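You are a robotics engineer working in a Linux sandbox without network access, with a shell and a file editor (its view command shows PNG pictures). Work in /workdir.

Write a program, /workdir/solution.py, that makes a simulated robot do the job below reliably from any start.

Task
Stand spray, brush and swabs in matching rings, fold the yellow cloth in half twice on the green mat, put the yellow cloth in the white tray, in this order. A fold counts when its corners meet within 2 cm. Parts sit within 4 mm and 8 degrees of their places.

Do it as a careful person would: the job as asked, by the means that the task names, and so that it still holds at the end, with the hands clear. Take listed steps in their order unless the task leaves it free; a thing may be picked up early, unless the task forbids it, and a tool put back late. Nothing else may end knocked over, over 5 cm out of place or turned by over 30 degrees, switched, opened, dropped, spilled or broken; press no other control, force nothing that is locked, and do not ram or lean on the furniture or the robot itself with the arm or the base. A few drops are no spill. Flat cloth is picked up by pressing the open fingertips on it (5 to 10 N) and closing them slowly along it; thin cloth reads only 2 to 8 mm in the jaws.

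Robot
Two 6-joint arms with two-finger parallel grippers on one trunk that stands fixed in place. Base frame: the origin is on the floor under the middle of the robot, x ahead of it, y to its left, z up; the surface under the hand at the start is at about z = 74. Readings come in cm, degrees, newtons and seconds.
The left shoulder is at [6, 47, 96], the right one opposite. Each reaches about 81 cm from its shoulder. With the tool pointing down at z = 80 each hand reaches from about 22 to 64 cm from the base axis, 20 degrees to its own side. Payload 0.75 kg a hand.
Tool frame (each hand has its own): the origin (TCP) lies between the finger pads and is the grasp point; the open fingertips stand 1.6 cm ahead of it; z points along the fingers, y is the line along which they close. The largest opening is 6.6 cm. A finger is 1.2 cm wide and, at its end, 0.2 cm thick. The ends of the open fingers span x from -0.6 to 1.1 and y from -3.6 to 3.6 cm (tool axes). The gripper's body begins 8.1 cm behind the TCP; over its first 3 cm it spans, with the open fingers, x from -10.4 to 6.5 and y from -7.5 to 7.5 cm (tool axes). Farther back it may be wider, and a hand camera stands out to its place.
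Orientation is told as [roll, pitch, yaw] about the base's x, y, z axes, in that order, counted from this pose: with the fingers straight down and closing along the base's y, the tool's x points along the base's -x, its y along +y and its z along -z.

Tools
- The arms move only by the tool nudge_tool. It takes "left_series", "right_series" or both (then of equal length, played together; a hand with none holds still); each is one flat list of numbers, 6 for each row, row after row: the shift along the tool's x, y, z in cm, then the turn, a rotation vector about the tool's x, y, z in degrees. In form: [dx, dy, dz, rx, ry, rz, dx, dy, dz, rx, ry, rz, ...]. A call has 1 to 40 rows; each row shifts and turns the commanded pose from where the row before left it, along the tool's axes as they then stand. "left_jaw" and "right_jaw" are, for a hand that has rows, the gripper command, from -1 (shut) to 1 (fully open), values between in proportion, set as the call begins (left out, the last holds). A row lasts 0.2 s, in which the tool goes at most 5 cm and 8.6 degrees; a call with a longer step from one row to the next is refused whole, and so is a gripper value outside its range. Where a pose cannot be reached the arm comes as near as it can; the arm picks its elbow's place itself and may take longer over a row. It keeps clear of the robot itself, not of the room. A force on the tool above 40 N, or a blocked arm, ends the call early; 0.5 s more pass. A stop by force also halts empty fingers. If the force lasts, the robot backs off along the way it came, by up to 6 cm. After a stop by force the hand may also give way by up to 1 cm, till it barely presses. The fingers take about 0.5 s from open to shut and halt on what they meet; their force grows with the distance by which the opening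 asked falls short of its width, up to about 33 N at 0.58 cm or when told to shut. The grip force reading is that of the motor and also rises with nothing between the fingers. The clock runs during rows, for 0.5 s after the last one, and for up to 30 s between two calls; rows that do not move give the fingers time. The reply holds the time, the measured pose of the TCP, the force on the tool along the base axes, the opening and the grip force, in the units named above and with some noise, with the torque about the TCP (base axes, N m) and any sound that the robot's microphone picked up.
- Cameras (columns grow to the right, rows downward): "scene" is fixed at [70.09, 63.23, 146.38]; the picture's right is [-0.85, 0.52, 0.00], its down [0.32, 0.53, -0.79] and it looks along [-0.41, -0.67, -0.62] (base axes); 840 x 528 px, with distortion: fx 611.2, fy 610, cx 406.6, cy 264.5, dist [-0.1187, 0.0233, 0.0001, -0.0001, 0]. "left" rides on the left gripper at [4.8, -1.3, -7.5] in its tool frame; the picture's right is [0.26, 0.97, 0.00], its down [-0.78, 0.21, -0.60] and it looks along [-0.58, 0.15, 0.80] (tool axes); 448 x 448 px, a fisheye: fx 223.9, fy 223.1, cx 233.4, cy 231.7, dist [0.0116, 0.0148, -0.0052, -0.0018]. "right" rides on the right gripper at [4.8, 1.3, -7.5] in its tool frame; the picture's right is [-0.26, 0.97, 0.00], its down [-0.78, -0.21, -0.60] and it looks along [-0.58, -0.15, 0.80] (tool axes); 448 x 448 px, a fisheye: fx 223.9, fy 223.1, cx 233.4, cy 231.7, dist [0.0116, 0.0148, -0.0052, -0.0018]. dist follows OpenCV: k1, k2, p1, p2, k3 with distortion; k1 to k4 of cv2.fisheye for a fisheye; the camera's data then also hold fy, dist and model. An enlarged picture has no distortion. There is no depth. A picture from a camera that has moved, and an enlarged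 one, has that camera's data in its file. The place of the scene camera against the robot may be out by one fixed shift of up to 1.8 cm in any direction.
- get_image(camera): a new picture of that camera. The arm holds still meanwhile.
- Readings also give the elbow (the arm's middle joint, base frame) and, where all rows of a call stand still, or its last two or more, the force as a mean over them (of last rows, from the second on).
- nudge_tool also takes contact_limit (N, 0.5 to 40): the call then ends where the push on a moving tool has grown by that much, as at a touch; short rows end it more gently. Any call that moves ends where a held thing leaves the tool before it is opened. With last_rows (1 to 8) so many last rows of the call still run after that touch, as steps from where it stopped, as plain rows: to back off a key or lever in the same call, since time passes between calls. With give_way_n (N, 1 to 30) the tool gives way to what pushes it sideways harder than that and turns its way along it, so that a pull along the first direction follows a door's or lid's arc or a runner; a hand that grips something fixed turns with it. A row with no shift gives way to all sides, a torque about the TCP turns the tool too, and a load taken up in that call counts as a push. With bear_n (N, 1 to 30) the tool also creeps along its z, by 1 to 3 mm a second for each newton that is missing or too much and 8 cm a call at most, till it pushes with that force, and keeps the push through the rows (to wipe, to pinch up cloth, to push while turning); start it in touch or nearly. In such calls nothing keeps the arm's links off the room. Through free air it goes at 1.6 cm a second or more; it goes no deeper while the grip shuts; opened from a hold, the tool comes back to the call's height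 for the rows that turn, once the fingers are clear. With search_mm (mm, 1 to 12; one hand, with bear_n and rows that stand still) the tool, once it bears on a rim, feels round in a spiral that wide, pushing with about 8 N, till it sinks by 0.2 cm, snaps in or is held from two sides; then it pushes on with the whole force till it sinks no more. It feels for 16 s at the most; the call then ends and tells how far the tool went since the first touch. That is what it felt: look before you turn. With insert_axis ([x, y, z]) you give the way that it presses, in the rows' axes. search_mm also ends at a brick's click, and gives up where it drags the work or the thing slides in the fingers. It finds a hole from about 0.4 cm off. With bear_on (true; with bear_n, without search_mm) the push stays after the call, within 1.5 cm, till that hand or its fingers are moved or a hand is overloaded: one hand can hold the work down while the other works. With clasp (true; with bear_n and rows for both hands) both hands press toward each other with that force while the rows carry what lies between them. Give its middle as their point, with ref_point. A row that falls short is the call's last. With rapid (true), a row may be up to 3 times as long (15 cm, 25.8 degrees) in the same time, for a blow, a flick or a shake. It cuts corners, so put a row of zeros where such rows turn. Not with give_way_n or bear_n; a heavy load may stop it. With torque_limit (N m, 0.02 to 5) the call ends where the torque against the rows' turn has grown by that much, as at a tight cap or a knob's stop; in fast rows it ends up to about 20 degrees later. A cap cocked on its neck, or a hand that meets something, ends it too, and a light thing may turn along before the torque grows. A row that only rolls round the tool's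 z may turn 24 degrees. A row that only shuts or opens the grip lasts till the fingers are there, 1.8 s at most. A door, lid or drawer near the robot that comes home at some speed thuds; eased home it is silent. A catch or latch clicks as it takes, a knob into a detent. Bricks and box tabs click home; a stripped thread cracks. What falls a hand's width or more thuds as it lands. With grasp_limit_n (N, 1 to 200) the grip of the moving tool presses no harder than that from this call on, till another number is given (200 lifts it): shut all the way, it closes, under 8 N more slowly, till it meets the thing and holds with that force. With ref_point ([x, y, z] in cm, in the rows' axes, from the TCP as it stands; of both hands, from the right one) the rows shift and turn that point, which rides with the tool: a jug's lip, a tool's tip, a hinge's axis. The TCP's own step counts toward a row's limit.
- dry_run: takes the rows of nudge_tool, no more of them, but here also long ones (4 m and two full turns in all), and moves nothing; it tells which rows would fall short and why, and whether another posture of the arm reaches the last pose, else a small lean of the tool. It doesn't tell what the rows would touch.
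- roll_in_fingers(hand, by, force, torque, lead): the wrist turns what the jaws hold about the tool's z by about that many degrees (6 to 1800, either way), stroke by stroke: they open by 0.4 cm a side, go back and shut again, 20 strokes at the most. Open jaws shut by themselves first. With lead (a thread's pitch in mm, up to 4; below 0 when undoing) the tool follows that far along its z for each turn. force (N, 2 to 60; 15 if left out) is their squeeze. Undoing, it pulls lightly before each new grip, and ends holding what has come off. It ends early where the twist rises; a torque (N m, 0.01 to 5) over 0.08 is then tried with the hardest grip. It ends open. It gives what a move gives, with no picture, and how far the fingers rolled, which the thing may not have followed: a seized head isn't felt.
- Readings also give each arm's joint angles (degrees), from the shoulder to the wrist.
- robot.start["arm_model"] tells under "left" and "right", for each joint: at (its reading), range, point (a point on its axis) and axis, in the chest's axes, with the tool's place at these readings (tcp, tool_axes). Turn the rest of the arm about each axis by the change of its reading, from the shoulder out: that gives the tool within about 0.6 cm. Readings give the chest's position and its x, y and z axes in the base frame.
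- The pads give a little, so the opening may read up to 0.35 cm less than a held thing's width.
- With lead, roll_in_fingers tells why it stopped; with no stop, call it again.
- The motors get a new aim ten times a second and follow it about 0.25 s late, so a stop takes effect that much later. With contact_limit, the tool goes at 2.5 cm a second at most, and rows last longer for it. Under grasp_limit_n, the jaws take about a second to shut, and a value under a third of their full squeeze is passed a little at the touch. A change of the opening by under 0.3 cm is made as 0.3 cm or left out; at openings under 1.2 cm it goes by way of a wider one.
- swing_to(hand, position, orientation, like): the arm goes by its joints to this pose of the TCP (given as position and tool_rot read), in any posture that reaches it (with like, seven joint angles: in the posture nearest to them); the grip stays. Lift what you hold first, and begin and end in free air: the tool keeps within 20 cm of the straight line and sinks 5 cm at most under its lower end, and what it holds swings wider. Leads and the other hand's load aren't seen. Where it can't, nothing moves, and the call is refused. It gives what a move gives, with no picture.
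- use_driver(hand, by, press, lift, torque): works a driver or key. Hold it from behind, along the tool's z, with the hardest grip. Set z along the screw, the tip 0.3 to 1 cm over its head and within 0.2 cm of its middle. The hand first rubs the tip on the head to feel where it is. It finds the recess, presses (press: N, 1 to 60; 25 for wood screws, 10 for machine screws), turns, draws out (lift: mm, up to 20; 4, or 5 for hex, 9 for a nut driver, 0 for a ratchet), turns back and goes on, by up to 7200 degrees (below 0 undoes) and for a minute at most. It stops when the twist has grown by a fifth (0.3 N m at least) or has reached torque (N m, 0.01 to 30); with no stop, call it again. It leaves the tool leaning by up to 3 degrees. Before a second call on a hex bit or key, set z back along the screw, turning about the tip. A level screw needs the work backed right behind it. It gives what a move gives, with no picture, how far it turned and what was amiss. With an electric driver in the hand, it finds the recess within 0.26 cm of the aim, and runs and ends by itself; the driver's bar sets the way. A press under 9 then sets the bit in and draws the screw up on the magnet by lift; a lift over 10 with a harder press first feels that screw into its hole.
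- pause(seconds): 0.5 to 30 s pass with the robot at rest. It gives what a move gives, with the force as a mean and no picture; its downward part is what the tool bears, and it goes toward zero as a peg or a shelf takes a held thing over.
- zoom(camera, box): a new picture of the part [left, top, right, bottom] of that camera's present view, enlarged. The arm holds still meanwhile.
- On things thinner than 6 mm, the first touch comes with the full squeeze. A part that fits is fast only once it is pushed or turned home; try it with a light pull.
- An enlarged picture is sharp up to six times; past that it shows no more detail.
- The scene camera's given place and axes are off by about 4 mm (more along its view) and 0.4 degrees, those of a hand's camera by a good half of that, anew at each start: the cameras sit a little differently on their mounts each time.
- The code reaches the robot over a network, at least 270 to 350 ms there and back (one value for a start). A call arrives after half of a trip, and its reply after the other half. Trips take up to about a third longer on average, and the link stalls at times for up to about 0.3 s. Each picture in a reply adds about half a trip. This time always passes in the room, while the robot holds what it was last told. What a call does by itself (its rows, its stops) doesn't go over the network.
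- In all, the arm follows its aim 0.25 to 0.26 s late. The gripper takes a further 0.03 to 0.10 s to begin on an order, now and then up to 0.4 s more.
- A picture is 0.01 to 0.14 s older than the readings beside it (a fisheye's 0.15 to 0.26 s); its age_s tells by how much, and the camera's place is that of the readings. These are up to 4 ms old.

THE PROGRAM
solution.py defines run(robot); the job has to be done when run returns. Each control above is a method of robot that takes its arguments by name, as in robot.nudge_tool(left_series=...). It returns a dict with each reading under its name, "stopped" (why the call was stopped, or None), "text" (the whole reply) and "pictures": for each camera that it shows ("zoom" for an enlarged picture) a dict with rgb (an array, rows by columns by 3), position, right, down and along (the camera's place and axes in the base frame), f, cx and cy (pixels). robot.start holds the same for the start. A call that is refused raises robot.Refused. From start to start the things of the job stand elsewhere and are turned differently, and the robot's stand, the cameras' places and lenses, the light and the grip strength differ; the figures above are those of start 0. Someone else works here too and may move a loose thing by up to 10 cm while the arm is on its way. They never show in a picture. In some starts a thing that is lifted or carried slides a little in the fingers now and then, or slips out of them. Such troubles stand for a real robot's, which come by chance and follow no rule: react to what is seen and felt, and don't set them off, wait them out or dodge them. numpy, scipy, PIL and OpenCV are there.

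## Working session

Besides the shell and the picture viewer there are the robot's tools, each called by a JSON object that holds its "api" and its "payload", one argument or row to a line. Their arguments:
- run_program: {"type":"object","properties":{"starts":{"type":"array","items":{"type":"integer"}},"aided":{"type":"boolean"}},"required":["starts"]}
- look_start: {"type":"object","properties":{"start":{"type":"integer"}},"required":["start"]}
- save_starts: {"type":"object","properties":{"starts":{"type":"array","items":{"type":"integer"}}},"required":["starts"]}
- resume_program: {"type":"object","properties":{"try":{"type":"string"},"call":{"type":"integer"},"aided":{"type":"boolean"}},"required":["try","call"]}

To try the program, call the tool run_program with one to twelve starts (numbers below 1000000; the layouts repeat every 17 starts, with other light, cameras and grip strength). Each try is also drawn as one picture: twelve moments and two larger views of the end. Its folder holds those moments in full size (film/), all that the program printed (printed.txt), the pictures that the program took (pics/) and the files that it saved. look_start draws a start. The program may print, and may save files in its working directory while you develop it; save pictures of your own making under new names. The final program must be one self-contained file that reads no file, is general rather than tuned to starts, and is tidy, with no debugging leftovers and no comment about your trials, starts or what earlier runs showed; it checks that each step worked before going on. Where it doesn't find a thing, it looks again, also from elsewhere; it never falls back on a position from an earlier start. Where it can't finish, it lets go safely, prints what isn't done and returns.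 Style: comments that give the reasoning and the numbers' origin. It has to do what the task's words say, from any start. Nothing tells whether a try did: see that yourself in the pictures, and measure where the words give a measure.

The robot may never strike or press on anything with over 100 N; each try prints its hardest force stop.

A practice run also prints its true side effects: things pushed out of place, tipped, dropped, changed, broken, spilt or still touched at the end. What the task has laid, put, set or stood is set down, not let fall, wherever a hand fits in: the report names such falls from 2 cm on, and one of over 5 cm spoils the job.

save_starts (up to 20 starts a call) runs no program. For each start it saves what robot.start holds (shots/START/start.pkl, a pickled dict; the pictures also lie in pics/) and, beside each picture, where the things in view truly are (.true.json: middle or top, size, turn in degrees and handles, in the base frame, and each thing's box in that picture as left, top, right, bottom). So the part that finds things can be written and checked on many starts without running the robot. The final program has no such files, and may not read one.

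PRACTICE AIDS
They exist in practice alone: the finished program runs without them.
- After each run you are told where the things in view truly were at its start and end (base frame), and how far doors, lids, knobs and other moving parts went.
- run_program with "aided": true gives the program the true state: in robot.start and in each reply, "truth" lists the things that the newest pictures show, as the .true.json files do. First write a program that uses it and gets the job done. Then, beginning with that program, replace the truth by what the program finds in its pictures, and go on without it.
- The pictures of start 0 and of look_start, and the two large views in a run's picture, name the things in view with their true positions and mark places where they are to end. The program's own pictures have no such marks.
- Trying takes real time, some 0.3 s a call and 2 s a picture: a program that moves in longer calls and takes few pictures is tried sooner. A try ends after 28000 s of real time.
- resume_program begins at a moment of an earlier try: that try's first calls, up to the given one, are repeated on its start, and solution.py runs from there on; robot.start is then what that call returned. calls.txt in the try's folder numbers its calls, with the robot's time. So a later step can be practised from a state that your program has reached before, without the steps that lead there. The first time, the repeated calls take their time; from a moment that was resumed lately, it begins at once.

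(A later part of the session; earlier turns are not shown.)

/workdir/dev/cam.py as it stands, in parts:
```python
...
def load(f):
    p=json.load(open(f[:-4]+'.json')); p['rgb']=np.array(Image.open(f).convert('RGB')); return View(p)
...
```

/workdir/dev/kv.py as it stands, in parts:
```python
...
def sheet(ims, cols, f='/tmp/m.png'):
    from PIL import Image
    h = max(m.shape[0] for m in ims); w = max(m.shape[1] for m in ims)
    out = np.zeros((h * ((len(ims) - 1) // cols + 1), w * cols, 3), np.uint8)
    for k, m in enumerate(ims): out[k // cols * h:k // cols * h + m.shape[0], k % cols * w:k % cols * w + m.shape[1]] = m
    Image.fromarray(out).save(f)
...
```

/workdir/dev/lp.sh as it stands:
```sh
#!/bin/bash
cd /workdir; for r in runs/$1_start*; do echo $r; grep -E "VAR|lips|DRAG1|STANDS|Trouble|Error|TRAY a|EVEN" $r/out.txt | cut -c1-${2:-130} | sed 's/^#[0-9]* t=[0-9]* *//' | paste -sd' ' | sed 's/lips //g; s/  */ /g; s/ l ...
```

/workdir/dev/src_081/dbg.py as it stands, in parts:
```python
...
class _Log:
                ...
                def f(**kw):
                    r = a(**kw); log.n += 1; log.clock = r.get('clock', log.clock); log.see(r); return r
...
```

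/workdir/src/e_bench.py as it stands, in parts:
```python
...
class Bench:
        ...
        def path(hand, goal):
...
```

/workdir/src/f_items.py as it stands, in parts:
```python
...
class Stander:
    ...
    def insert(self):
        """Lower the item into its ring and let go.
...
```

{"api": "run_program", "payload": {
  "starts": [1510,1511,1512,1513,1514,1515,1516,1517],
  "aided": true
}}

```text
start 1510: the program ran to its end; ended at 786 s after 350 calls; force stops 0; side effects: none; picture: runs/082_start1510/film.png
truly, at the start (base frame, cm): screen spray middle [63.2, -22.2, 79.6], turned 116.0 degrees; dust brush middle [67.5, -30.3, 78.2], turned -115.0 degrees; swab tube middle [58.8, -28.6, 78.0], turned 77.0 degrees; yellow cloth middle [46.5, 6.3, 74.3], its own corners [[28.2, 21.4, 74.3], [31.5, -10.8, 74.3], [63.7, -8.2, 74.3], [60.4, 24.0, 74.3]], 100% lying open; green mat top [47.3, 8.0, 74.2], turned 90.0 degrees; white tray top [39.1, -25.0, 74.4], turned 90.0 degrees; battery cell middle [42.8, -43.0, 75.5], turned 90.0 degrees; battery cell middle [38.8, -43.0, 75.5], turned 90.0 degrees; battery cell middle [46.8, -43.0, 75.5], turned -90.0 degrees; battery cell middle [34.8, -43.0, 75.5], turned -90.0 degrees; battery cell middle [50.8, -43.0, 75.5], turned -90.0 degrees; cell rest middle [44.8, -43.0, 74.5], turned -90.0 degrees; white tray middle [41.8, -25.0, 75.7], turned -90.0 degrees; battery cell middle [54.8, -43.0, 75.5], turned 90.0 degrees; lower battery shell middle [44.8, -64.0, 74.6], turned -90.0 degrees; upper battery shell middle [56.3, -64.0, 74.7], turned -90.0 degrees
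truly, at the end (base frame, cm): screen spray middle [52.1, -18.5, 80.0], turned 130.0 degrees; dust brush middle [52.0, -25.1, 78.6], turned 14.0 degrees; swab tube middle [52.1, -31.4, 78.4], turned 67.0 degrees; yellow cloth middle [46.5, 6.3, 74.3], its own corners [[28.2, 21.4, 74.3], [31.5, -10.8, 74.3], [63.7, -8.2, 74.3], [60.4, 24.0, 74.3]], 100% lying open; green mat top [47.3, 8.0, 74.2], turned 90.0 degrees; white tray top [39.2, -25.0, 74.4], turned 90.0 degrees; white tray middle [41.9, -25.0, 75.7], turned -90.0 degrees; battery cell middle [38.8, -43.0, 75.5], turned 90.0 degrees; battery cell middle [34.8, -43.0, 75.5], turned -90.0 degrees; battery cell middle [42.8, -43.0, 75.5], turned 90.0 degrees; cell rest middle [44.8, -43.0, 74.5], turned -90.0 degrees; battery cell middle [46.8, -43.0, 75.5], turned -90.0 degrees; battery cell middle [50.8, -43.0, 75.5], turned -90.0 degrees; battery cell middle [54.8, -43.0, 75.5], turned 90.0 degrees; port board middle [48.8, 58.8, 75.6], turned -90.0 degrees; lower battery shell middle [44.8, -64.0, 74.6], turned -90.0 degrees

start 1511: the program ran to its end; ended at 794 s after 336 calls; force stops 2, the hardest at 43 N; side effects: none; picture: runs/082_start1511/film.png
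truly, at the start (base frame, cm): screen spray middle [65.6, -42.1, 79.6], turned 99.0 degrees; dust brush middle [62.4, -29.7, 78.2], turned -149.0 degrees; swab tube middle [59.4, -42.3, 78.0], turned 51.0 degrees; yellow cloth middle [46.4, 0.3, 74.3], its own corners [[29.2, 16.6, 74.3], [30.3, -15.7, 74.3], [62.6, -15.3, 74.3], [61.5, 17.0, 74.3]], 100% lying open; green mat top [47.3, -2.0, 74.2], turned 90.0 degrees; white tray top [39.1, -35.0, 74.4], turned 90.0 degrees; white tray middle [41.8, -35.0, 75.7], turned -90.0 degrees; battery cell middle [34.8, -53.0, 75.5], turned -90.0 degrees; battery cell middle [38.8, -53.0, 75.5], turned 90.0 degrees; battery cell middle [42.8, -53.0, 75.5], turned 90.0 degrees; battery cell middle [46.8, -53.0, 75.5], turned -90.0 degrees; cell rest middle [44.8, -53.0, 74.5], turned -90.0 degrees; battery cell middle [50.8, -53.0, 75.5], turned -90.0 degrees; battery cell middle [54.8, -53.0, 75.5], turned 90.0 degrees
truly, at the end (base frame, cm): screen spray middle [51.9, -28.6, 80.0], turned 130.0 degrees; dust brush middle [51.9, -35.2, 78.6], turned 105.0 degrees; swab tube middle [39.5, -34.9, 75.8], turned 0.0 degrees; yellow cloth middle [46.4, 0.3, 74.3], its own corners [[29.2, 16.6, 74.3], [30.3, -15.7, 74.3], [62.6, -15.3, 74.3], [61.5, 17.0, 74.3]], 100% lying open; green mat top [47.3, -2.0, 74.2], turned 90.0 degrees; white tray top [39.1, -35.0, 74.4], turned 90.0 degrees; white tray middle [41.8, -35.0, 75.7], turned -90.0 degrees; battery cell middle [54.8, -53.0, 75.5], turned 90.0 degrees; battery cell middle [50.8, -53.0, 75.5], turned -90.0 degrees; battery cell middle [46.8, -53.0, 75.5], turned -90.0 degrees; cell rest middle [44.8, -53.0, 74.5], turned -90.0 degrees; battery cell middle [42.8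, -53.0, 75.5], turned 90.0 degrees; port board middle [48.8, 48.8, 75.6], turned -90.0 degrees; battery cell middle [38.8, -53.0, 75.5], turned 90.0 degrees; battery cell middle [34.8, -53.0, 75.5], turned -90.0 degrees; phone battery middle [48.7, 55.4, 75.7], turned -90.0 degrees

start 1512: the program ran to its end; ended at 205 s after 92 calls; force stops 0; side effects: none; picture: runs/082_start1512/film.png
truly, at the start (base frame, cm): screen spray middle [60.2, -24.7, 79.6], turned 162.0 degrees; dust brush middle [66.1, -20.2, 78.2], turned 82.0 degrees; swab tube middle [71.7, -24.4, 78.0], turned -24.0 degrees; yellow cloth middle [45.5, 6.0, 74.3], its own corners [[27.3, 21.2, 74.3], [30.4, -11.0, 74.3], [62.6, -8.6, 74.3], [59.5, 23.6, 74.3]], 100% lying open; green mat top [47.3, 8.0, 74.2], turned 90.0 degrees; white tray top [39.1, -25.0, 74.4], turned 90.0 degrees; white tray middle [41.8, -25.0, 75.7], turned -90.0 degrees; battery cell middle [42.8, -43.0, 75.5], turned 90.0 degrees; battery cell middle [38.8, -43.0, 75.5], turned 90.0 degrees; battery cell middle [46.8, -43.0, 75.5], turned -90.0 degrees; battery cell middle [34.8, -43.0, 75.5], turned -90.0 degrees; battery cell middle [50.8, -43.0, 75.5], turned -90.0 degrees; cell rest middle [44.8, -43.0, 74.5], turned -90.0 degrees; battery cell middle [54.8, -43.0, 75.5], turned 90.0 degrees
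truly, at the end (base frame, cm): screen spray middle [69.3, -22.2, 75.6], turned 22.0 degrees; dust brush middle [73.9, -16.5, 75.1], turned 116.0 degrees; swab tube middle [73.2, -23.8, 78.0], turned -62.0 degrees; yellow cloth middle [45.5, 6.0, 74.3], its own corners [[27.3, 21.2, 74.3], [30.4, -11.0, 74.3], [62.6, -8.6, 74.3], [59.5, 23.6, 74.3]], 100% lying open; green mat top [47.3, 8.0, 74.2], turned 90.0 degrees; white tray top [39.1, -25.0, 74.4], turned 90.0 degrees; white tray middle [41.8, -25.0, 75.7], turned -90.0 degrees; battery cell middle [54.8, -43.0, 75.5], turned 90.0 degrees; battery cell middle [50.8, -43.0, 75.5], turned -90.0 degrees; battery cell middle [46.8, -43.0, 75.5], turned -90.0 degrees; port board middle [48.8, 58.8, 75.6], turned -90.0 degrees; cell rest middle [44.8, -43.0, 74.5], turned -90.0 degrees; battery cell middle [42.8, -43.0, 75.5], turned 90.0 degrees; battery cell middle [38.8, -43.0, 75.5], turned 90.0 degrees; phone battery middle [48.7, 65.4, 75.7], turned -90.0 degrees; module rest middle [53.3, 63.0, 74.7], turned -90.0 degrees

start 1513: the program ran to its end; ended at 345 s after 155 calls; force stops 0; side effects: none; picture: runs/082_start1513/film.png
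truly, at the start (base frame, cm): screen spray middle [61.4, -45.0, 79.6], turned 40.0 degrees; dust brush middle [69.0, -16.5, 78.2], turned 88.0 degrees; swab tube middle [67.9, -31.0, 78.0], turned -88.0 degrees; yellow cloth middle [46.0, 7.0, 74.3], its own corners [[27.6, 22.0, 74.3], [31.1, -10.2, 74.3], [63.3, -7.4, 74.3], [59.8, 24.8, 74.3]], 100% lying open; green mat top [47.3, 8.0, 74.2], turned 90.0 degrees; white tray top [39.1, -25.0, 74.4], turned 90.0 degrees; battery cell middle [42.8, -43.0, 75.5], turned 90.0 degrees; battery cell middle [38.8, -43.0, 75.5], turned 90.0 degrees; battery cell middle [46.8, -43.0, 75.5], turned -90.0 degrees; battery cell middle [34.8, -43.0, 75.5], turned -90.0 degrees; cell rest middle [44.8, -43.0, 74.5], turned -90.0 degrees; battery cell middle [50.8, -43.0, 75.5], turned -90.0 degrees; white tray middle [41.8, -25.0, 75.7], turned -90.0 degrees; battery cell middle [54.8, -43.0, 75.5], turned 90.0 degrees; lower battery shell middle [44.8, -64.0, 74.6], turned -90.0 degrees; upper battery shell middle [56.3, -64.0, 74.7], turned -90.0 degrees
truly, at the end (base frame, cm): screen spray middle [52.1, -18.6, 80.0], turned 88.0 degrees; dust brush middle [60.1, -16.8, 75.1], turned 78.0 degrees; swab tube middle [67.9, -31.0, 78.0], turned -88.0 degrees; yellow cloth middle [46.0, 7.0, 74.3], its own corners [[27.6, 22.0, 74.3], [31.1, -10.2, 74.3], [63.3, -7.4, 74.3], [59.8, 24.8, 74.3]], 100% lying open; green mat top [47.3, 8.0, 74.2], turned 90.0 degrees; white tray top [39.3, -25.0, 74.4], turned 90.0 degrees; white tray middle [42.0, -25.0, 75.7], turned -90.0 degrees; battery cell middle [54.8, -42.3, 75.8], turned 66.0 degrees; battery cell middle [51.1, -43.0, 75.5], turned -90.0 degrees; battery cell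 middle [47.1, -43.0, 75.5], turned -90.0 degrees; port board middle [48.8, 58.8, 75.6], turned -90.0 degrees; cell rest middle [45.2, -42.9, 74.5], turned -90.0 degrees; battery cell middle [43.1, -42.9, 75.5], turned 90.0 degrees; loudspeaker middle [54.7, 58.8, 75.7], turned -90.0 degrees; battery cell middle [39.1, -42.9, 75.5], turned 90.0 degrees; phone battery middle [48.7, 65.4, 75.7], turned -90.0 degrees

start 1514: the program ran to its end; ended at 704 s after 314 calls; force stops 1, the hardest at 57 N; side effects: none; picture: runs/082_start1514/film.png
truly, at the start (base frame, cm): screen spray middle [67.2, -24.4, 79.6], turned -13.0 degrees; dust brush middle [61.3, -25.4, 78.2], turned -84.0 degrees; swab tube middle [62.6, -31.8, 78.0], turned 173.0 degrees; yellow cloth middle [46.0, 10.0, 74.3], its own corners [[29.6, 26.9, 74.3], [29.3, -5.4, 74.3], [61.6, -6.2, 74.3], [61.8, 26.1, 74.3]], 100% lying open; green mat top [47.3, 8.0, 74.2], turned 90.0 degrees; white tray top [39.1, -25.0, 74.4], turned 90.0 degrees; white tray middle [41.8, -25.0, 75.7], turned -90.0 degrees; battery cell middle [38.8, -43.0, 75.5], turned 90.0 degrees; battery cell middle [42.8, -43.0, 75.5], turned 90.0 degrees; battery cell middle [34.8, -43.0, 75.5], turned -90.0 degrees; battery cell middle [46.8, -43.0, 75.5], turned -90.0 degrees; cell rest middle [44.8, -43.0, 74.5], turned -90.0 degrees; battery cell middle [50.8, -43.0, 75.5], turned -90.0 degrees; battery cell middle [54.8, -43.0, 75.5], turned 90.0 degrees; lower battery shell middle [44.8, -64.0, 74.6], turned -90.0 degrees; upper battery shell middle [56.3, -64.0, 74.7], turned -90.0 degrees
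truly, at the end (base frame, cm): screen spray middle [50.8, -17.6, 80.0], turned 22.0 degrees; dust brush middle [50.5, -24.2, 78.6], turned 106.0 degrees; swab tube middle [37.6, -17.8, 75.8], turned 123.0 degrees; yellow cloth middle [46.0, 10.0, 74.3], its own corners [[29.6, 26.9, 74.3], [29.3, -5.4, 74.3], [61.6, -6.2, 74.3], [61.8, 26.1, 74.3]], 100% lying open; green mat top [47.3, 8.0, 74.2], turned 90.0 degrees; white tray top [37.7, -23.6, 74.4], turned 88.0 degrees; battery cell middle [54.8, -43.0, 75.5], turned 90.0 degrees; battery cell middle [50.8, -43.0, 75.5], turned -90.0 degrees; battery cell middle [46.8, -43.0, 75.5], turned -90.0 degrees; cell rest middle [44.8, -43.0, 74.5], turned -90.0 degrees; battery cell middle [42.8, -43.0, 75.5], turned 90.0 degrees; battery cell middle [38.8, -43.0, 75.5], turned 90.0 degrees; white tray middle [40.4, -23.7, 75.7], turned -92.0 degrees; battery cell middle [34.8, -43.0, 75.5], turned -90.0 degrees; upper battery shell middle [56.3, -64.0, 74.7], turned -90.0 degrees; lower battery shell middle [44.8, -64.0, 74.6], turned -90.0 degrees

start 1515: the program ran to its end; ended at 372 s after 164 calls; force stops 0; side effects: none; picture: runs/082_start1515/film.png
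truly, at the start (base frame, cm): screen spray middle [71.4, -23.9, 79.6], turned 0.0 degrees; dust brush middle [58.7, -35.9, 78.2], turned -178.0 degrees; swab tube middle [58.8, -26.3, 78.0], turned -145.0 degrees; yellow cloth middle [50.5, -1.5, 74.3], its own corners [[31.9, 13.1, 74.3], [35.9, -18.9, 74.3], [68.0, -15.5, 74.3], [64.0, 16.5, 74.3]], 100% lying open; green mat top [47.3, -2.0, 74.2], turned 90.0 degrees; white tray top [39.1, -35.0, 74.4], turned 90.0 degrees; white tray middle [41.8, -35.0, 75.7], turned -90.0 degrees; battery cell middle [38.8, -53.0, 75.5], turned 90.0 degrees; battery cell middle [42.8, -53.0, 75.5], turned 90.0 degrees; battery cell middle [34.8, -53.0, 75.5], turned -90.0 degrees; battery cell middle [46.8, -53.0, 75.5], turned -90.0 degrees; cell rest middle [44.8, -53.0, 74.5], turned -90.0 degrees; battery cell middle [50.8, -53.0, 75.5], turned -90.0 degrees; battery cell middle [54.8, -53.0, 75.5], turned 90.0 degrees; lower battery shell middle [44.8, -74.0, 74.6], turned -90.0 degrees
truly, at the end (base frame, cm): screen spray middle [65.9, -29.7, 75.6], turned -117.0 degrees; dust brush middle [52.1, -35.1, 78.6], turned -158.0 degrees; swab tube middle [52.0, -41.2, 78.4], turned -80.0 degrees; yellow cloth middle [50.5, -1.5, 74.3], its own corners [[31.9, 13.1, 74.3], [35.9, -18.9, 74.3], [68.0, -15.5, 74.3], [64.0, 16.5, 74.3]], 100% lying open; green mat top [47.3, -2.0, 74.2], turned 90.0 degrees; white tray top [39.2, -34.9, 74.4], turned 90.0 degrees; white tray middle [41.9, -34.9, 75.7], turned -90.0 degrees; battery cell middle [38.8, -53.0, 75.5], turned 90.0 degrees; battery cell middle [42.8, -53.0, 75.5], turned 90.0 degrees; battery cell middle [34.6, -53.4, 75.5], turned -91.0 degrees; cell rest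 middle [44.8, -53.0, 74.5], turned -90.0 degrees; battery cell middle [46.8, -53.0, 75.5], turned -90.0 degrees; battery cell middle [50.8, -53.0, 75.5], turned -90.0 degrees; battery cell middle [54.8, -53.0, 75.5], turned 90.0 degrees; lower battery shell middle [44.8, -74.0, 74.6], turned -90.0 degrees; phone battery middle [48.7, 55.4, 75.7], turned -90.0 degrees

start 1516: the program ran to its end; ended at 164 s after 82 calls; force stops 0; side effects: none; picture: runs/082_start1516/film.png
truly, at the start (base frame, cm): screen spray middle [63.0, -22.0, 79.6], turned 85.0 degrees; dust brush middle [58.3, -20.8, 78.2], turned 3.0 degrees; swab tube middle [67.3, -28.1, 78.0], turned 127.0 degrees; yellow cloth middle [45.0, 7.6, 74.3], its own corners [[26.7, 22.7, 74.3], [30.0, -9.4, 74.3], [62.2, -6.9, 74.3], [58.9, 25.3, 74.3]], 100% lying open; green mat top [47.3, 8.0, 74.2], turned 90.0 degrees; white tray top [39.1, -25.0, 74.4], turned 90.0 degrees; minus contact middle [35.6, -83.1, 75.5], turned -90.0 degrees; bridge contact middle [42.2, -83.1, 75.5], turned -90.0 degrees; contact rest middle [44.8, -85.5, 74.5], turned -90.0 degrees; lower battery shell middle [44.8, -64.0, 74.6], turned -90.0 degrees; white tray middle [41.8, -25.0, 75.7], turned -90.0 degrees; upper battery shell middle [56.3, -64.0, 74.7], turned -90.0 degrees; battery cell middle [34.8, -43.0, 75.5], turned -90.0 degrees; battery cell middle [38.8, -43.0, 75.5], turned 90.0 degrees
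truly, at the end (base frame, cm): screen spray middle [67.0, -41.5, 75.6], turned 118.0 degrees; dust brush middle [58.6, -24.4, 76.1], turned -127.0 degrees; swab tube middle [67.4, -28.0, 78.0], turned 127.0 degrees; yellow cloth middle [45.0, 7.6, 74.3], its own corners [[26.7, 22.7, 74.3], [30.0, -9.4, 74.3], [62.2, -6.9, 74.3], [58.9, 25.3, 74.3]], 100% lying open; white tray top [39.1, -25.0, 74.4], turned 90.0 degrees; battery cell middle [54.8, -43.0, 75.5], turned 90.0 degrees; battery cell middle [50.8, -43.0, 75.5], turned -90.0 degrees; battery cell middle [46.8, -43.0, 75.5], turned -90.0 degrees; cell rest middle [44.8, -43.0, 74.5], turned -90.0 degrees; battery cell middle [42.8, -43.0, 75.5], turned 90.0 degrees; white tray middle [41.8, -25.0, 75.7], turned -90.0 degrees; battery cell middle [38.8, -43.0, 75.5], turned 90.0 degrees; port board middle [48.8, 58.8, 75.6], turned -90.0 degrees; battery leaflet middle [76.7, -64.0, 87.3], turned -90.0 degrees; battery cell middle [34.8, -43.0, 75.5], turned -90.0 degrees; upper battery shell middle [56.3, -64.0, 74.7], turned -90.0 degrees

start 1517: the program ran to its end; ended at 624 s after 281 calls; force stops 3, the hardest at 40 N; side effects: pack cell5 was pushed out of place; picture: runs/082_start1517/film.png
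truly, at the start (base frame, cm): screen spray middle [63.7, -40.5, 79.6], turned -136.0 degrees; dust brush middle [59.7, -25.6, 78.2], turned -145.0 degrees; swab tube middle [68.8, -22.5, 78.0], turned -136.0 degrees; yellow cloth middle [47.5, 6.2, 74.3], its own corners [[29.7, 21.9, 74.3], [32.0, -10.4, 74.3], [64.2, -8.8, 74.3], [62.0, 23.4, 74.3]], 100% lying open; green mat top [47.3, 3.0, 74.2], turned 90.0 degrees; white tray top [39.1, -30.0, 74.4], turned 90.0 degrees; white tray middle [41.8, -30.0, 75.7], turned -90.0 degrees; battery cell middle [34.8, -48.0, 75.5], turned -90.0 degrees; battery cell middle [38.8, -48.0, 75.5], turned 90.0 degrees; battery cell middle [42.8, -48.0, 75.5], turned 90.0 degrees; battery cell middle [46.8, -48.0, 75.5], turned -90.0 degrees; cell rest middle [44.8, -48.0, 74.5], turned -90.0 degrees; battery cell middle [50.8, -48.0, 75.5], turned -90.0 degrees; battery cell middle [54.8, -48.0, 75.5], turned 90.0 degrees; lower battery shell middle [44.8, -69.0, 74.6], turned -90.0 degrees
truly, at the end (base frame, cm): screen spray middle [50.0, -18.4, 77.3], turned 104.0 degrees; dust brush middle [60.6, -23.4, 75.1], turned -96.0 degrees; swab tube middle [68.8, -22.5, 78.0], turned -136.0 degrees; yellow cloth middle [47.5, 6.2, 74.3], its own corners [[29.7, 21.9, 74.3], [32.0, -10.4, 74.3], [64.2, -8.8, 74.3], [62.0, 23.4, 74.3]], 100% lying open; green mat top [47.3, 3.0, 74.2], turned 90.0 degrees; white tray top [52.5, -26.4, 76.0], turned 12.0 degrees; white tray middle [52.9, -29.0, 77.3], turned -168.0 degrees; battery cell middle [50.5, -48.0, 75.5], turned -90.0 degrees; battery cell middle [46.7, -48.0, 75.5], turned -90.0 degrees; cell rest middle [44.7, -48.0, 74.5], turned -90.0 degrees; battery cell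 middle [54.6, -50.0, 75.5], turned 86.0 degrees; battery cell middle [42.7, -48.0, 75.5], turned 90.0 degrees; battery cell middle [38.7, -48.0, 75.5], turned 90.0 degrees; battery cell middle [34.7, -48.0, 75.5], turned -90.0 degrees; port board middle [48.8, 53.8, 75.6], turned -90.0 degrees; loudspeaker middle [54.7, 53.8, 75.7], turned -90.0 degrees
```

```bash
cd /workdir; for r in runs/082_start*; do echo $r; grep -E "DROPPED|FALLEN|SET UP|DONE|Trouble|Error|SLIPPED|STUCK|text:|PUT BACK" $r/out.txt | cut -c1-190 | sed 's/t=[0-9]* *//; s/array//g'; done
```

```text
runs/082_start1510
#17 text: stopped in row 6 (right hand): the held thing left the tool; the commanded pose is now the measured one ['stopped in row 6 (right hand): the held thing left the tool; the c
#19 DROPPED spray
#47 DONE spray ([52.0, -18.5, 80.0], 0)
#60 DROPPED brush
#70 FALLEN brush 1.0 (([ 60.87, -21.39,  74.42]), ([-0.5 , -0.86,  0.01])) ([60.8, -22.5, 75.1], 90)
#78 SET UP -0.7 -69 85
#81 text: stopped in row 5 (right hand): the held thing left the tool; the commanded pose is now the measured one ['heard: thud', 'stopped in row 5 (right hand): the held thing left
#82 SLIPPED
#94 FALLEN brush 0 False ([39.1, -24.9, 75.5], 90)
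#107 FALLEN brush 0 False ([39.1, -24.9, 75.5], 90)
#113 FALLEN brush 1.0 (([ 39.33, -24.96,  74.78]), ([-0.03,  1.  ,  0.03])) ([39.1, -24.9, 75.5], 90)
#120 SET UP 1.5 -99 55
#121 text: stopped in row 8 (right hand): the held thing left the tool; the commanded pose is now the measured one ['stopped in row 8 (right hand): the held thing left the tool; the
#122 SLIPPED
#134 FALLEN brush 0 False ([35.7, -29.9, 75.5], 90)
#147 FALLEN brush 0 False ([35.7, -29.9, 75.5], 90)
#153 FALLEN brush 0 False ([35.7, -29.9, 75.5], 90)
#172 FALLEN brush 0 False ([35.7, -29.9, 75.5], 90)
#185 FALLEN brush 0 False ([35.7, -29.9, 75.5], 90)
#191 FALLEN brush 0 False ([35.7, -29.9, 75.5], 90)
#212 FALLEN brush 0 False ([35.7, -29.9, 75.5], 90)
#225 FALLEN brush 0 False ([35.7, -29.9, 75.5], 90)
#231 FALLEN brush 1.0 (([ 35.67, -29.55,  74.66]), ([-0.51, -0.86,  0.02])) ([35.7, -29.9, 75.5], 90)
#238 SET UP -0.4 -50 85
#255 FALLEN brush 0 False ([38.8, -24.8, 75.5], 90)
#261 FALLEN brush 0 False ([38.8, -24.8, 75.5], 90)
#271 FALLEN brush 0 False ([38.8, -24.8, 75.5], 90)
#277 FALLEN brush 1.0 (([ 38.93, -24.79,  74.74]), ([-0.02,  1.  ,  0.04])) ([38.8, -24.8, 75.5], 90)
#285 SET UP 2.1 -230 55
#322 DONE brush ([52.0, -25.1, 78.6], 0)
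#350 DONE swabs ([52.1, -31.4, 78.4], 0)
runs/082_start1511
#36 DONE spray ([51.9, -28.6, 80.0], 0)
#50 DROPPED brush
#60 FALLEN brush 1.0 (([ 60.49, -36.36,  74.56]), ([ 0.15, -0.99, -0.02])) ([60.8, -36.4, 75.1], 90)
#67 SET UP -2.0 -100 94
#72 text: stopped in row 2 (right hand): the force on the tool passed its limit at 43 N (the readings are from after the stop); the commanded pose is now the measured one ['stopped 
#84 FALLEN brush 1.0 (([ 38.67, -34.73,  74.55]), ([0.01, 1.  , 0.04])) ([39.0, -34.8, 75.5], 90)
#92 text: stopped in row 1 (right hand): the force on the tool passed its limit at 40 N (the readings are from after the stop); the commanded pose is now the measured one ['stopped 
#104 FALLEN brush 0 False ([39.0, -34.9, 75.5], 90)
#110 FALLEN brush 0 False ([39.0, -34.9, 75.5], 90)
#123 FALLEN brush 0 False ([39.0, -34.9, 75.5], 90)
#133 FALLEN brush 1.0 (([ 38.3 , -34.61,  74.52]), ([0.  , 1.  , 0.04])) ([39.0, -34.9, 75.5], 90)
#140 SET UP 2.6 -230 49
#176 DONE brush ([51.9, -35.2, 78.6], 0)
#189 DROPPED swabs
#199 FALLEN swabs 1.0 (([ 62.1 , -31.3 ,  74.98]), ([ 0.96, -0.28,  0.03])) ([62.2, -31.3, 75.4], 90)
#206 SET UP -1.8 -100 95
#230 FALLEN swabs 0.54 (([ 52.35, -33.16,  76.61]), ([-0.06, -0.95,  0.29])) ([39.5, -34.9, 75.8], 90)
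#236 FALLEN swabs 0.58 (([ 52.28, -37.87,  76.75]), ([-0.05, -0.97,  0.24])) ([39.5, -34.9, 75.8], 90)
#250 FALLEN swabs 0.64 (([ 52.58, -31.24,  76.3 ]), ([ 0.05,  0.98, -0.19])) ([39.5, -34.9, 75.8], 90)
#264 FALLEN swabs 0 False ([39.5, -34.9, 75.8], 90)
#270 FALLEN swabs 0.46 (([ 52.86, -36.96,  75.77]), ([ 0.01,  1.  , -0.05])) ([39.5, -34.9, 75.8], 90)
#280 FALLEN swabs 0.66 (([ 52.61, -34.28,  78.35]), ([ 0.01, -1.  , -0.06])) ([39.5, -34.9, 75.8], 90)
#296 FALLEN swabs 0.54 (([ 51.76, -34.42,  76.99]), ([-0.06, -0.96,  0.28])) ([39.5, -34.9, 75.8], 90)
#302 FALLEN swabs 0.72 (([ 50.47, -32.96,  78.97]), ([ 0.  ,  1.  , -0.03])) ([39.5, -34.9, 75.8], 90)
#316 FALLEN swabs 0.5 (([ 49.96, -31.31,  78.99]), ([ 0.  , -1.  , -0.06])) ([39.5, -34.9, 75.8], 90)
#322 FALLEN swabs 0.6 (([ 52.78, -37.9 ,  77.48]), ([-0.03, -0.98,  0.19])) ([39.5, -34.9, 75.8], 90)
#336 FALLEN swabs 0.56 (([ 50.93, -31.31,  76.23]), ([ 0.01,  0.97, -0.26])) ([39.5, -34.9, 75.8], 90)
#336 Trouble the swabs is out of reach
runs/082_start1512
#19 DROPPED spray
#29 FALLEN spray 0.88 (([ 65.93, -23.56,  76.06]), ([-0.97, -0.21,  0.09])) ([69.3, -22.2, 75.6], 90)
#43 FALLEN spray 0 False ([69.3, -22.2, 75.6], 90)
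#49 FALLEN spray 0 False ([69.3, -22.2, 75.6], 90)
#59 FALLEN spray 0 False ([69.3, -22.2, 75.6], 90)
#76 FALLEN spray 0 False ([69.3, -22.2, 75.6], 90)
#82 FALLEN spray 0 False ([69.3, -22.2, 75.6], 90)
#92 FALLEN spray 1.0 (([ 69.17, -22.06,  75.36]), ([ 0.35, -0.94,  0.05])) ([69.3, -22.2, 75.6], 90)
#92 Trouble the spray is out of reach
runs/082_start1513
#18 text: None ['heard: thud']
#19 DROPPED spray
#29 FALLEN spray 0.92 (([ 54.04, -37.05,  75.35]), ([-1.  ,  0.05,  0.  ])) ([53.9, -37.1, 75.6], 90)
#37 SET UP -0.8 -100 69
#54 FALLEN spray 0.98 (([ 39.57, -24.03,  75.33]), ([-0.36,  0.93,  0.06])) ([39.8, -24.1, 76.0], 90)
#61 SET UP 3.7 -40 50
#79 text: stopped in row 6 (right hand): the held thing left the tool; the commanded pose is now the measured one ['stopped in row 6 (right hand): the held thing left the tool; the 
#80 SLIPPED
#92 FALLEN spray 0 False ([39.8, -24.1, 80.0], 0)
#132 DONE spray ([52.1, -18.6, 80.0], 0)
#144 text: None ['heard: thud']
#145 DROPPED brush
#155 FALLEN brush 1.0 (([ 59.91, -17.64,  74.04]), ([-0.98,  0.22,  0.05])) ([60.1, -16.8, 75.1], 90)
#155 Trouble the brush is out of reach
runs/082_start1514
#34 DONE spray ([52.0, -18.5, 80.0], 0)
#47 DROPPED brush
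#57 FALLEN brush 1.0 (([ 57.26, -25.91,  73.82]), ([-1.  ,  0.07,  0.05])) ([60.2, -26.0, 75.1], 90)
#64 SET UP -6.9 -80 96
#65 text: stopped in row 9 (right hand): the held thing left the tool; the commanded pose is now the measured one ['stopped in row 9 (right hand): the held thing left the tool; the 
#66 SLIPPED
#78 FALLEN brush 1.0 (([ 59.47, -26.78,  74.09]), ([ 1.  , -0.06,  0.05])) ([59.6, -26.9, 75.1], 90)
#86 SET UP -7.0 -30 111
#92 text: stopped in row 1 (right hand): the force on the tool passed its limit at 57 N (the readings are from after the stop); the commanded pose is now the measured one ['stopped 
#103 FALLEN brush 1.0 (([ 37.98, -25.65,  74.68]), ([-0.01,  1.  ,  0.03])) ([38.6, -25.5, 75.5], 90)
#110 SET UP 2.0 -231 55
#145 DONE brush ([52.1, -25.1, 78.6], 0)
#158 DROPPED swabs
#168 FALLEN swabs 0.52 (([ 52.52, -24.74,  76.91]), ([-0.03,  0.96,  0.26])) ([38.4, -18.4, 75.8], 90)
#174 FALLEN swabs 0.6 (([ 52.62, -22.36,  78.11]), ([-0.01,  1.  ,  0.1 ])) ([38.4, -18.4, 75.8], 90)
#175 text: None ['right hand out of reach, approached as far as the arm can: row 23 (row 23: joint 2 at its end (1 is at the shoulder); short by 0.8 cm and 2.0 degrees)']
#178 text: None ['right hand out of reach, approached as far as the arm can: row 2 (row 2: joint 2 at its end (1 is at the shoulder); short by 1.1 cm and 0.0 degrees)']
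#188 FALLEN swabs 0.56 (([ 51.97, -23.49,  78.55]), ([-0.  ,  1.  , -0.01])) ([38.4, -18.4, 75.8], 90)
#204 FALLEN swabs 0.56 (([ 52.22, -22.56,  78.1 ]), ([0.01, 1.  , 0.03])) ([38.4, -18.4, 75.8], 90)
#222 FALLEN swabs 0.56 (([ 52.6 , -22.02,  78.04]), ([0.01, 1.  , 0.05])) ([38.4, -18.4, 75.8], 90)
#226 text: None ['right hand out of reach, approached as far as the arm can: row 2 (row 2: joint 2 at its end (1 is at the shoulder); short by 1.0 cm and 0.0 degrees)']
#236 FALLEN swabs 0.6 (([ 52.14, -23.03,  77.96]), ([-0. ,  1. ,  0.1])) ([38.4, -18.4, 75.8], 90)
#250 FALLEN swabs 0.64 (([ 52.28, -22.89,  78.56]), ([ 0.01,  1.  , -0.01])) ([38.4, -18.4, 75.8], 90)
#268 FALLEN swabs 0.58 (([ 51.84, -23.08,  77.78]), ([-0.01,  1.  ,  0.09])) ([38.4, -18.4, 75.8], 90)
#272 text: None ['right hand out of reach, approached as far as the arm can: row 4 (row 4: joint 2 at its end (1 is at the shoulder); short by 0.9 cm and 0.0 degrees)']
#282 FALLEN swabs 0.58 (([ 52.19, -22.93,  77.03]), ([ 0.04,  0.96, -0.27])) ([38.4, -18.4, 75.8], 90)
#296 FALLEN swabs 0.46 (([ 51.11, -22.68,  78.28]), ([-0.34,  0.94,  0.05])) ([38.4, -18.4, 75.8], 90)
#302 FALLEN swabs 0.62 (([ 52.65, -29.22,  75.91]), ([ 0.03, -0.97, -0.22])) ([38.4, -18.4, 75.8], 90)
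#310 SET UP 0.7 -50 65
#311 text: stopped in row 3 (right hand): the held thing left the tool; the commanded pose is now the measured one ['stopped in row 3 (right hand): the held thing left the tool; the
#312 SLIPPED
#314 Trouble the swabs could not be stood in the ring
runs/082_start1515
#20 DROPPED spray
#32 FALLEN spray 0.78 (([ 58.05, -28.55,  78.39]), ([-0.95, -0.02,  0.33])) ([65.9, -29.7, 75.6], 90)
#43 DONE spray ([65.9, -29.7, 75.6], 90)
#71 DONE brush ([52.1, -35.2, 78.6], 0)
#84 DROPPED swabs
#94 FALLEN swabs 0.86 (([ 69.85, -50.78,  76.24]), ([-0.92, -0.18,  0.35])) ([69.9, -51.0, 75.4], 90)
#102 SET UP 3.8 -51 46
#119 FALLEN swabs 1.0 (([ 41.61, -37.4 ,  75.56]), ([ 0.69, -0.73,  0.03])) ([42.0, -37.5, 75.8], 90)
#127 SET UP 1.0 -100 60
#164 DONE swabs ([52.0, -41.2, 78.4], 0)
runs/082_start1516
#18 text: None ['heard: thud']
#19 DROPPED spray
#82 Trouble the spray could not be stood in the ring
runs/082_start1517
#27 text: stopped in row 19 (right hand): the force on the tool passed its limit at 40 N (the readings are from after the stop); the commanded pose is now the measured one ['stopped 
#61 text: stopped in row 9 (right hand): the force on the tool passed its limit at 40 N (the readings are from after the stop); the commanded pose is now the measured one ['stopped i
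#73 text: stopped in row 15 (right hand): the force on the tool passed its limit at 40 N (the readings are from after the stop); the commanded pose is now the measured one ['stopped
#95 PUT BACK
#115 FALLEN spray 0.54 (([ 65.88, -39.84,  77.61]), ([ 0.86, -0.29,  0.43])) ([63.8, -39.1, 82.5], 30)
#130 FALLEN spray 0 False ([63.8, -39.1, 82.5], 30)
#143 FALLEN spray 0.66 (([ 63.75, -39.32,  76.94]), ([-0.85,  0.45,  0.28])) ([63.8, -39.1, 82.5], 30)
#159 FALLEN spray 0.5 (([ 60.78, -38.66,  75.4 ]), ([0.98, 0.09, 0.16])) ([63.8, -39.1, 82.5], 30)
#165 FALLEN spray 0.6 (([ 60.84, -39.79,  76.43]), ([ 0.92, -0.07, -0.39])) ([63.8, -39.1, 82.5], 30)
#169 text: None ['right hand out of reach, approached as far as the arm can: row 4 (row 4: the arm is stretched; short by 0.8 cm and 0.0 degrees)']
#181 FALLEN spray 0.56 (([ 66.25, -39.87,  79.26]), ([ 0.94, -0.32, -0.09])) ([63.8, -39.1, 82.5], 30)
#195 FALLEN spray 0.72 (([ 65.92, -39.65,  77.62]), ([ 0.86, -0.26,  0.44])) ([63.8, -39.1, 82.5], 30)
#211 FALLEN spray 0.6 (([ 66.35, -39.42,  75.98]), ([ 0.92, -0.36, -0.14])) ([63.8, -39.1, 82.5], 30)
#225 FALLEN spray 0.66 (([ 66.13, -40.05,  76.2 ]), ([ 0.87, -0.31, -0.37])) ([64.0, -39.5, 82.0], 34)
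#241 FALLEN spray 0.24 (([ 66.64, -41.77,  76.38]), ([-0.58, -0.76, -0.29])) ([64.0, -39.8, 82.0], 35)
#247 FALLEN spray 0.74 (([ 65.74, -41.45,  75.78]), ([ 0.71, -0.51, -0.49])) ([64.0, -39.8, 82.0], 35)
#261 FALLEN spray 0 False ([63.0, -46.4, 75.6], 90)
#267 FALLEN spray 0.96 (([ 63.29, -47.05,  74.89]), ([ 0.99, -0.13, -0.  ])) ([63.0, -46.4, 75.6], 90)
#274 SET UP -0.4 -37 91
#281 Trouble the spray could not be stood in the ring
```

```bash
cd /workdir; sed -n '/^#1[0-9] /,/^#4[0-9] /p' runs/082_start1517/out.txt | cut -c1-220 | head -36; echo; sed -n '/^#19 /,/^#4[0-9] /p' runs/082_start1516/out.txt | cut -c1-200 | head -20
```

```text
#11 t=16 see spray [ 64.32 -40.2   73.8 ]  0.9 ([63.7, -40.5, 79.6], 0)
#13 t=19 see spray [ 64.36 -40.17  73.93]  0.88 ([63.7, -40.5, 79.6], 0)
#15 t=21 see spray [ 64.33 -40.21  74.01]  0.88 ([63.7, -40.5, 79.6], 0)
#16 t=23 gripped r [ 64.17 -40.19  80.4 ] [  0.1 -25.1   6.3] gap 3.07 lag [0.18 0.11 0.15] F [-4.1, -0.1, 1.4]
#16 t=23 carry 5.366454243485805 10.0 0 27 room 3.3
#18 t=28   fits [0.49 0.66 0.49] 3
#20 t=30   fits [0.66 0.43 0.46 0.49 0.8  0.32] 96
#20 t=30 RAISED
#21 t=30   fits [0.79 0.67] 2
#21 t=30 held spray 0.79 change [-0.8   0.29 -1.97] [-0.05 -0.03  0.02] ([51.5, -23.3, 87.2], 2)
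#22 t=30 tray 1 [ 52.2  -29.97] 0.1 0.76 hand -0.07 [-0.2  0.2] ([41.8, -30.0, 75.7], 0)
#23 t=30   ring [ 52.18 -23.37  74.4 ] [0.04 0.02 0.02] 0.74
#25 t=37 tray 1 [ 52.47 -29.88] -0.1 0.84 hand -0.02 [ 0.3 -0.8] ([41.9, -30.0, 75.9], 1)
#26 t=37   ring [ 52.48 -23.28  74.4 ] [-0.04  0.   -0.  ] 0.74
#27 t=43    text: stopped in row 19 (right hand): the force on the tool passed its limit at 40 N (the readings are from after the stop); the commanded pose is now the measured one ['stopped in row 19 (right hand): the fo
#28 t=45 ENTER spray [0. 0.] [1.31 0.73 5.95] [-1.2, 1.1, 2.2]
#30 t=46   fits [0.71 0.71 0.68] 3
#32 t=49   fits [0.89] 1
#32 t=49 RAISED
#33 t=49   fits [0.78 0.63] 2
#33 t=49 held spray 0.78 change [ 0.06 -0.11 -0.89] [-0.06 -0.01  0.03] ([51.7, -23.7, 85.5], 1)
#34 t=49 tray 1 [ 51.95 -29.95] -0.1 0.8 hand 0.04 [0.1 0.6] ([41.5, -30.0, 75.7], 0)
#35 t=49   ring [ 51.97 -23.35  74.4 ] [0.01 0.02 0.03] 0.77
#37 t=54 tray 1 [ 52.3  -30.17] -0.1 0.82 hand -0.1 [-0.1 -2.9] ([41.3, -30.2, 76.4], 3)
#38 t=54   ring [ 52.3  -23.57  74.4 ] [-0.    0.02  0.05] 0.74
#39 t=60 ENTER spray [0. 0.] [1.42 0.72 5.37] [-5.1, -1.1, 35.8]
#41 t=63   fits [0.48 0.48 0.62] 3

#19 t=33 DROPPED spray
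#21 t=36 locate right [ 0.   -0.03 -0.02] [-0.17 -0.16  0.15]  82
#22 t=36 tray 1 [ 52.21 -25.33] -0.2 0.84 hand 0.0 [ 0.4 -0.2] ([41.8, -25.0, 75.7], 0)
#22 t=36 found spray [ 71.93 -39.65  74.01] 2 0.56 ([67.0, -41.5, 75.6], 90)
#22 t=36 found brush [ 61.35 -23.63  73.96] 2 0.62 ([58.6, -24.4, 76.1], 75)
#22 t=36 found swabs [ 67.87 -28.26  73.77] 2 1.0 ([67.4, -28.0, 78.0], 0)
#22 t=36 plan spray [ 5.7  6.4 25.   1.1  9.8]
#24 t=42 see spray [ 71.67 -39.63  74.07]  0.26 ([67.0, -41.5, 75.6], 90)
#28 t=50 locate right [-0.06 -0.04 -0.09] [-0.18  0.36  0.04]  102
#29 t=50 tray 1 [ 52.15 -25.39] -0.1 0.83 hand 0.07 [ 0.2 -0.4] ([41.8, -25.0, 75.7], 0)
#29 t=50 found spray [ 71.79 -39.67  74.04] 2 0.61 ([67.0, -41.5, 75.6], 90)
#29 t=50 found brush [ 60.79 -23.86  73.97] 2 0.48 ([58.6, -24.4, 76.1], 75)
#29 t=50 found swabs [ 67.81 -28.3   73.79] 2 1.0 ([67.4, -28.0, 78.0], 0)
#29 t=50 found brush [ 61.27 -23.7   74.  ] 1 0.62 ([58.6, -24.4, 76.1], 75)
#29 t=50 plan spray [  3.7 -14.6  28.    1.1   7.8]
#31 t=56 see spray [ 71.89 -39.8   74.12]  0.28 ([67.0, -41.5, 75.6], 90)
#35 t=65 locate right [-0.06 -0.04 -0.09] [-0.06  0.34  0.01]  104
#36 t=65 tray 1 [ 52.08 -25.39] -0.1 0.83 hand 0.08 [ 0.2 -0.3] ([41.8, -25.0, 75.7], 0)
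#36 t=65 found spray [ 71.72 -39.68  74.04] 2 0.58 ([67.0, -41.5, 75.6], 90)
#36 t=65 found brush [ 61.08 -23.73  73.99] 2 0.64 ([58.6, -24.4, 76.1], 75)
```

View /workdir/runs/082_start1517/film.png

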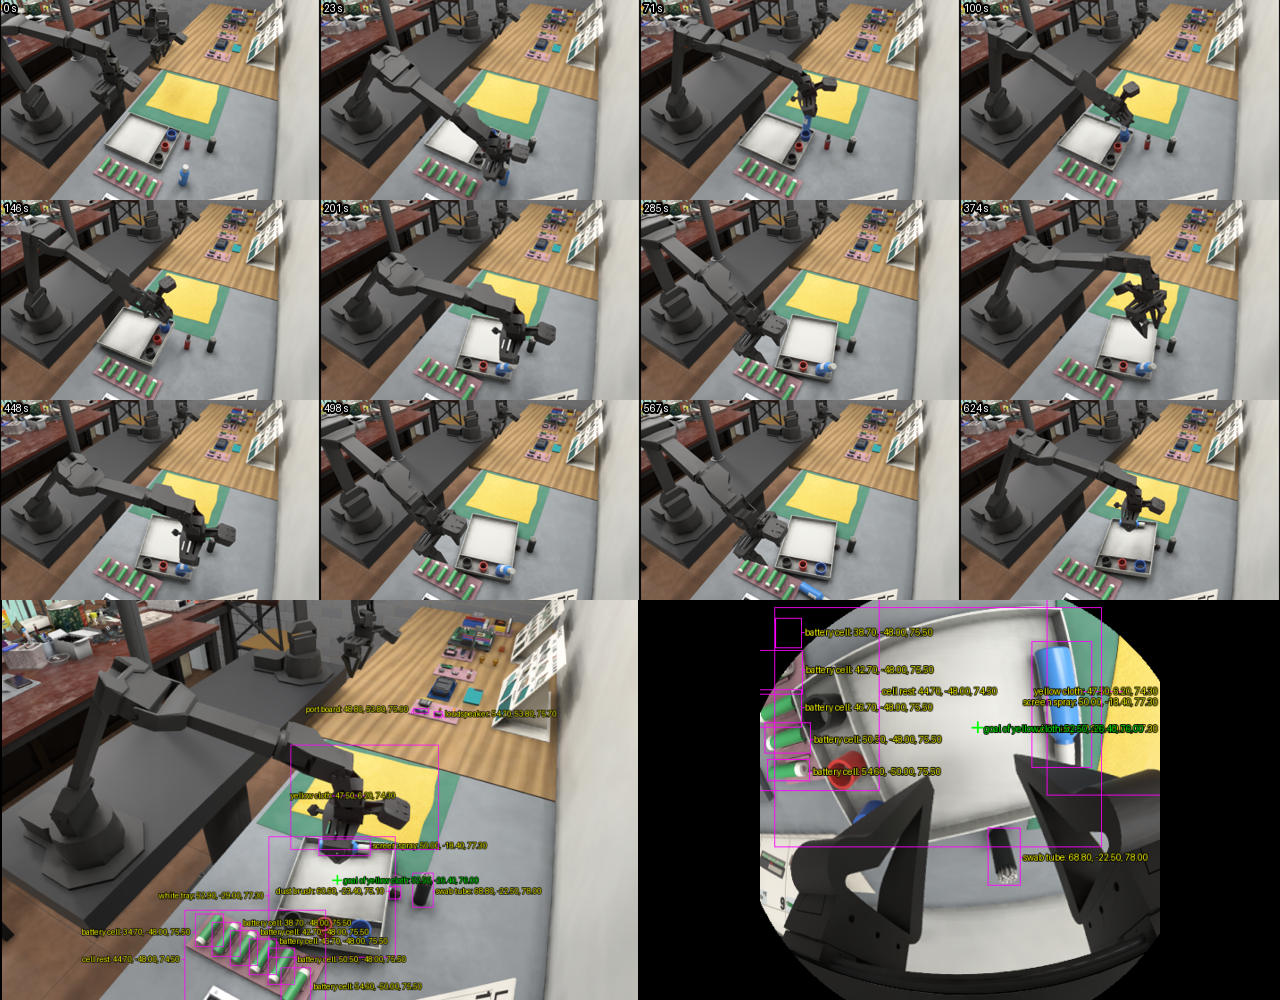

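```bash
cd /workdir; ls runs/082_start1517/pics | grep -E "^0(1[5-9]|2[0-2]).*png"; python3 - <<'E'
import sys,pickle,glob; sys.path.insert(0,'dev')
from kv import *
from PIL import Image
L=pickle.load(open('runs/082_start1517/log.pkl','rb'))
for c in L['calls']:
    if 15<=c['n']<=45: print(c['n'],c['right']['gap'],np.round(c['right']['read'][0],1),c['right']['F'])
fs=[f for f in sorted(glob.glob('runs/082_start1517/pics/*.png')) if int(f.split('/')[-1][:3]) in (15,18,20,21,22,30,32,33)]
sheet([np.array(Image.open(f).convert('RGB').resize((448,448))) for f in fs],4)
E
```

```text
015_right.png
017_right.png
021_right.png
16 3.07 [ 63.9 -39.7  80. ] [-4.1, -0.1, 1.4]
17 1.87 [ 51.7 -23.3  89.4] [6.1, 2.8, -2.1]
19 1.87 [ 51.8 -23.1  92.1] [-0.9, -0.9, -3.3]
24 1.85 [ 52.7 -23.   85.1] [-6.5, -1.6, 20.8]
27 1.87 [ 53.2 -22.6  84.2] [-1.6, -0.6, 4.4]
28 1.87 [ 53.2 -22.6  84.2] [-1.2, 1.1, 2.2]
29 1.87 [ 52.5 -23.   84.2] [0.0, -0.4, 2.2]
31 1.87 [ 52.2 -23.3  89.6] [-0.6, 0.7, -4.4]
36 1.85 [ 52.9 -22.8  84.3] [-4.8, -4.9, 21.0]
39 1.38 [ 53.5 -22.6  83. ] [-5.1, -1.1, 35.8]
40 1.35 [ 52.8 -22.9  83. ] [3.9, 3.2, 6.0]
42 1.3 [ 52.  -23.6  86.4] [-0.9, 0.4, -4.6]
```

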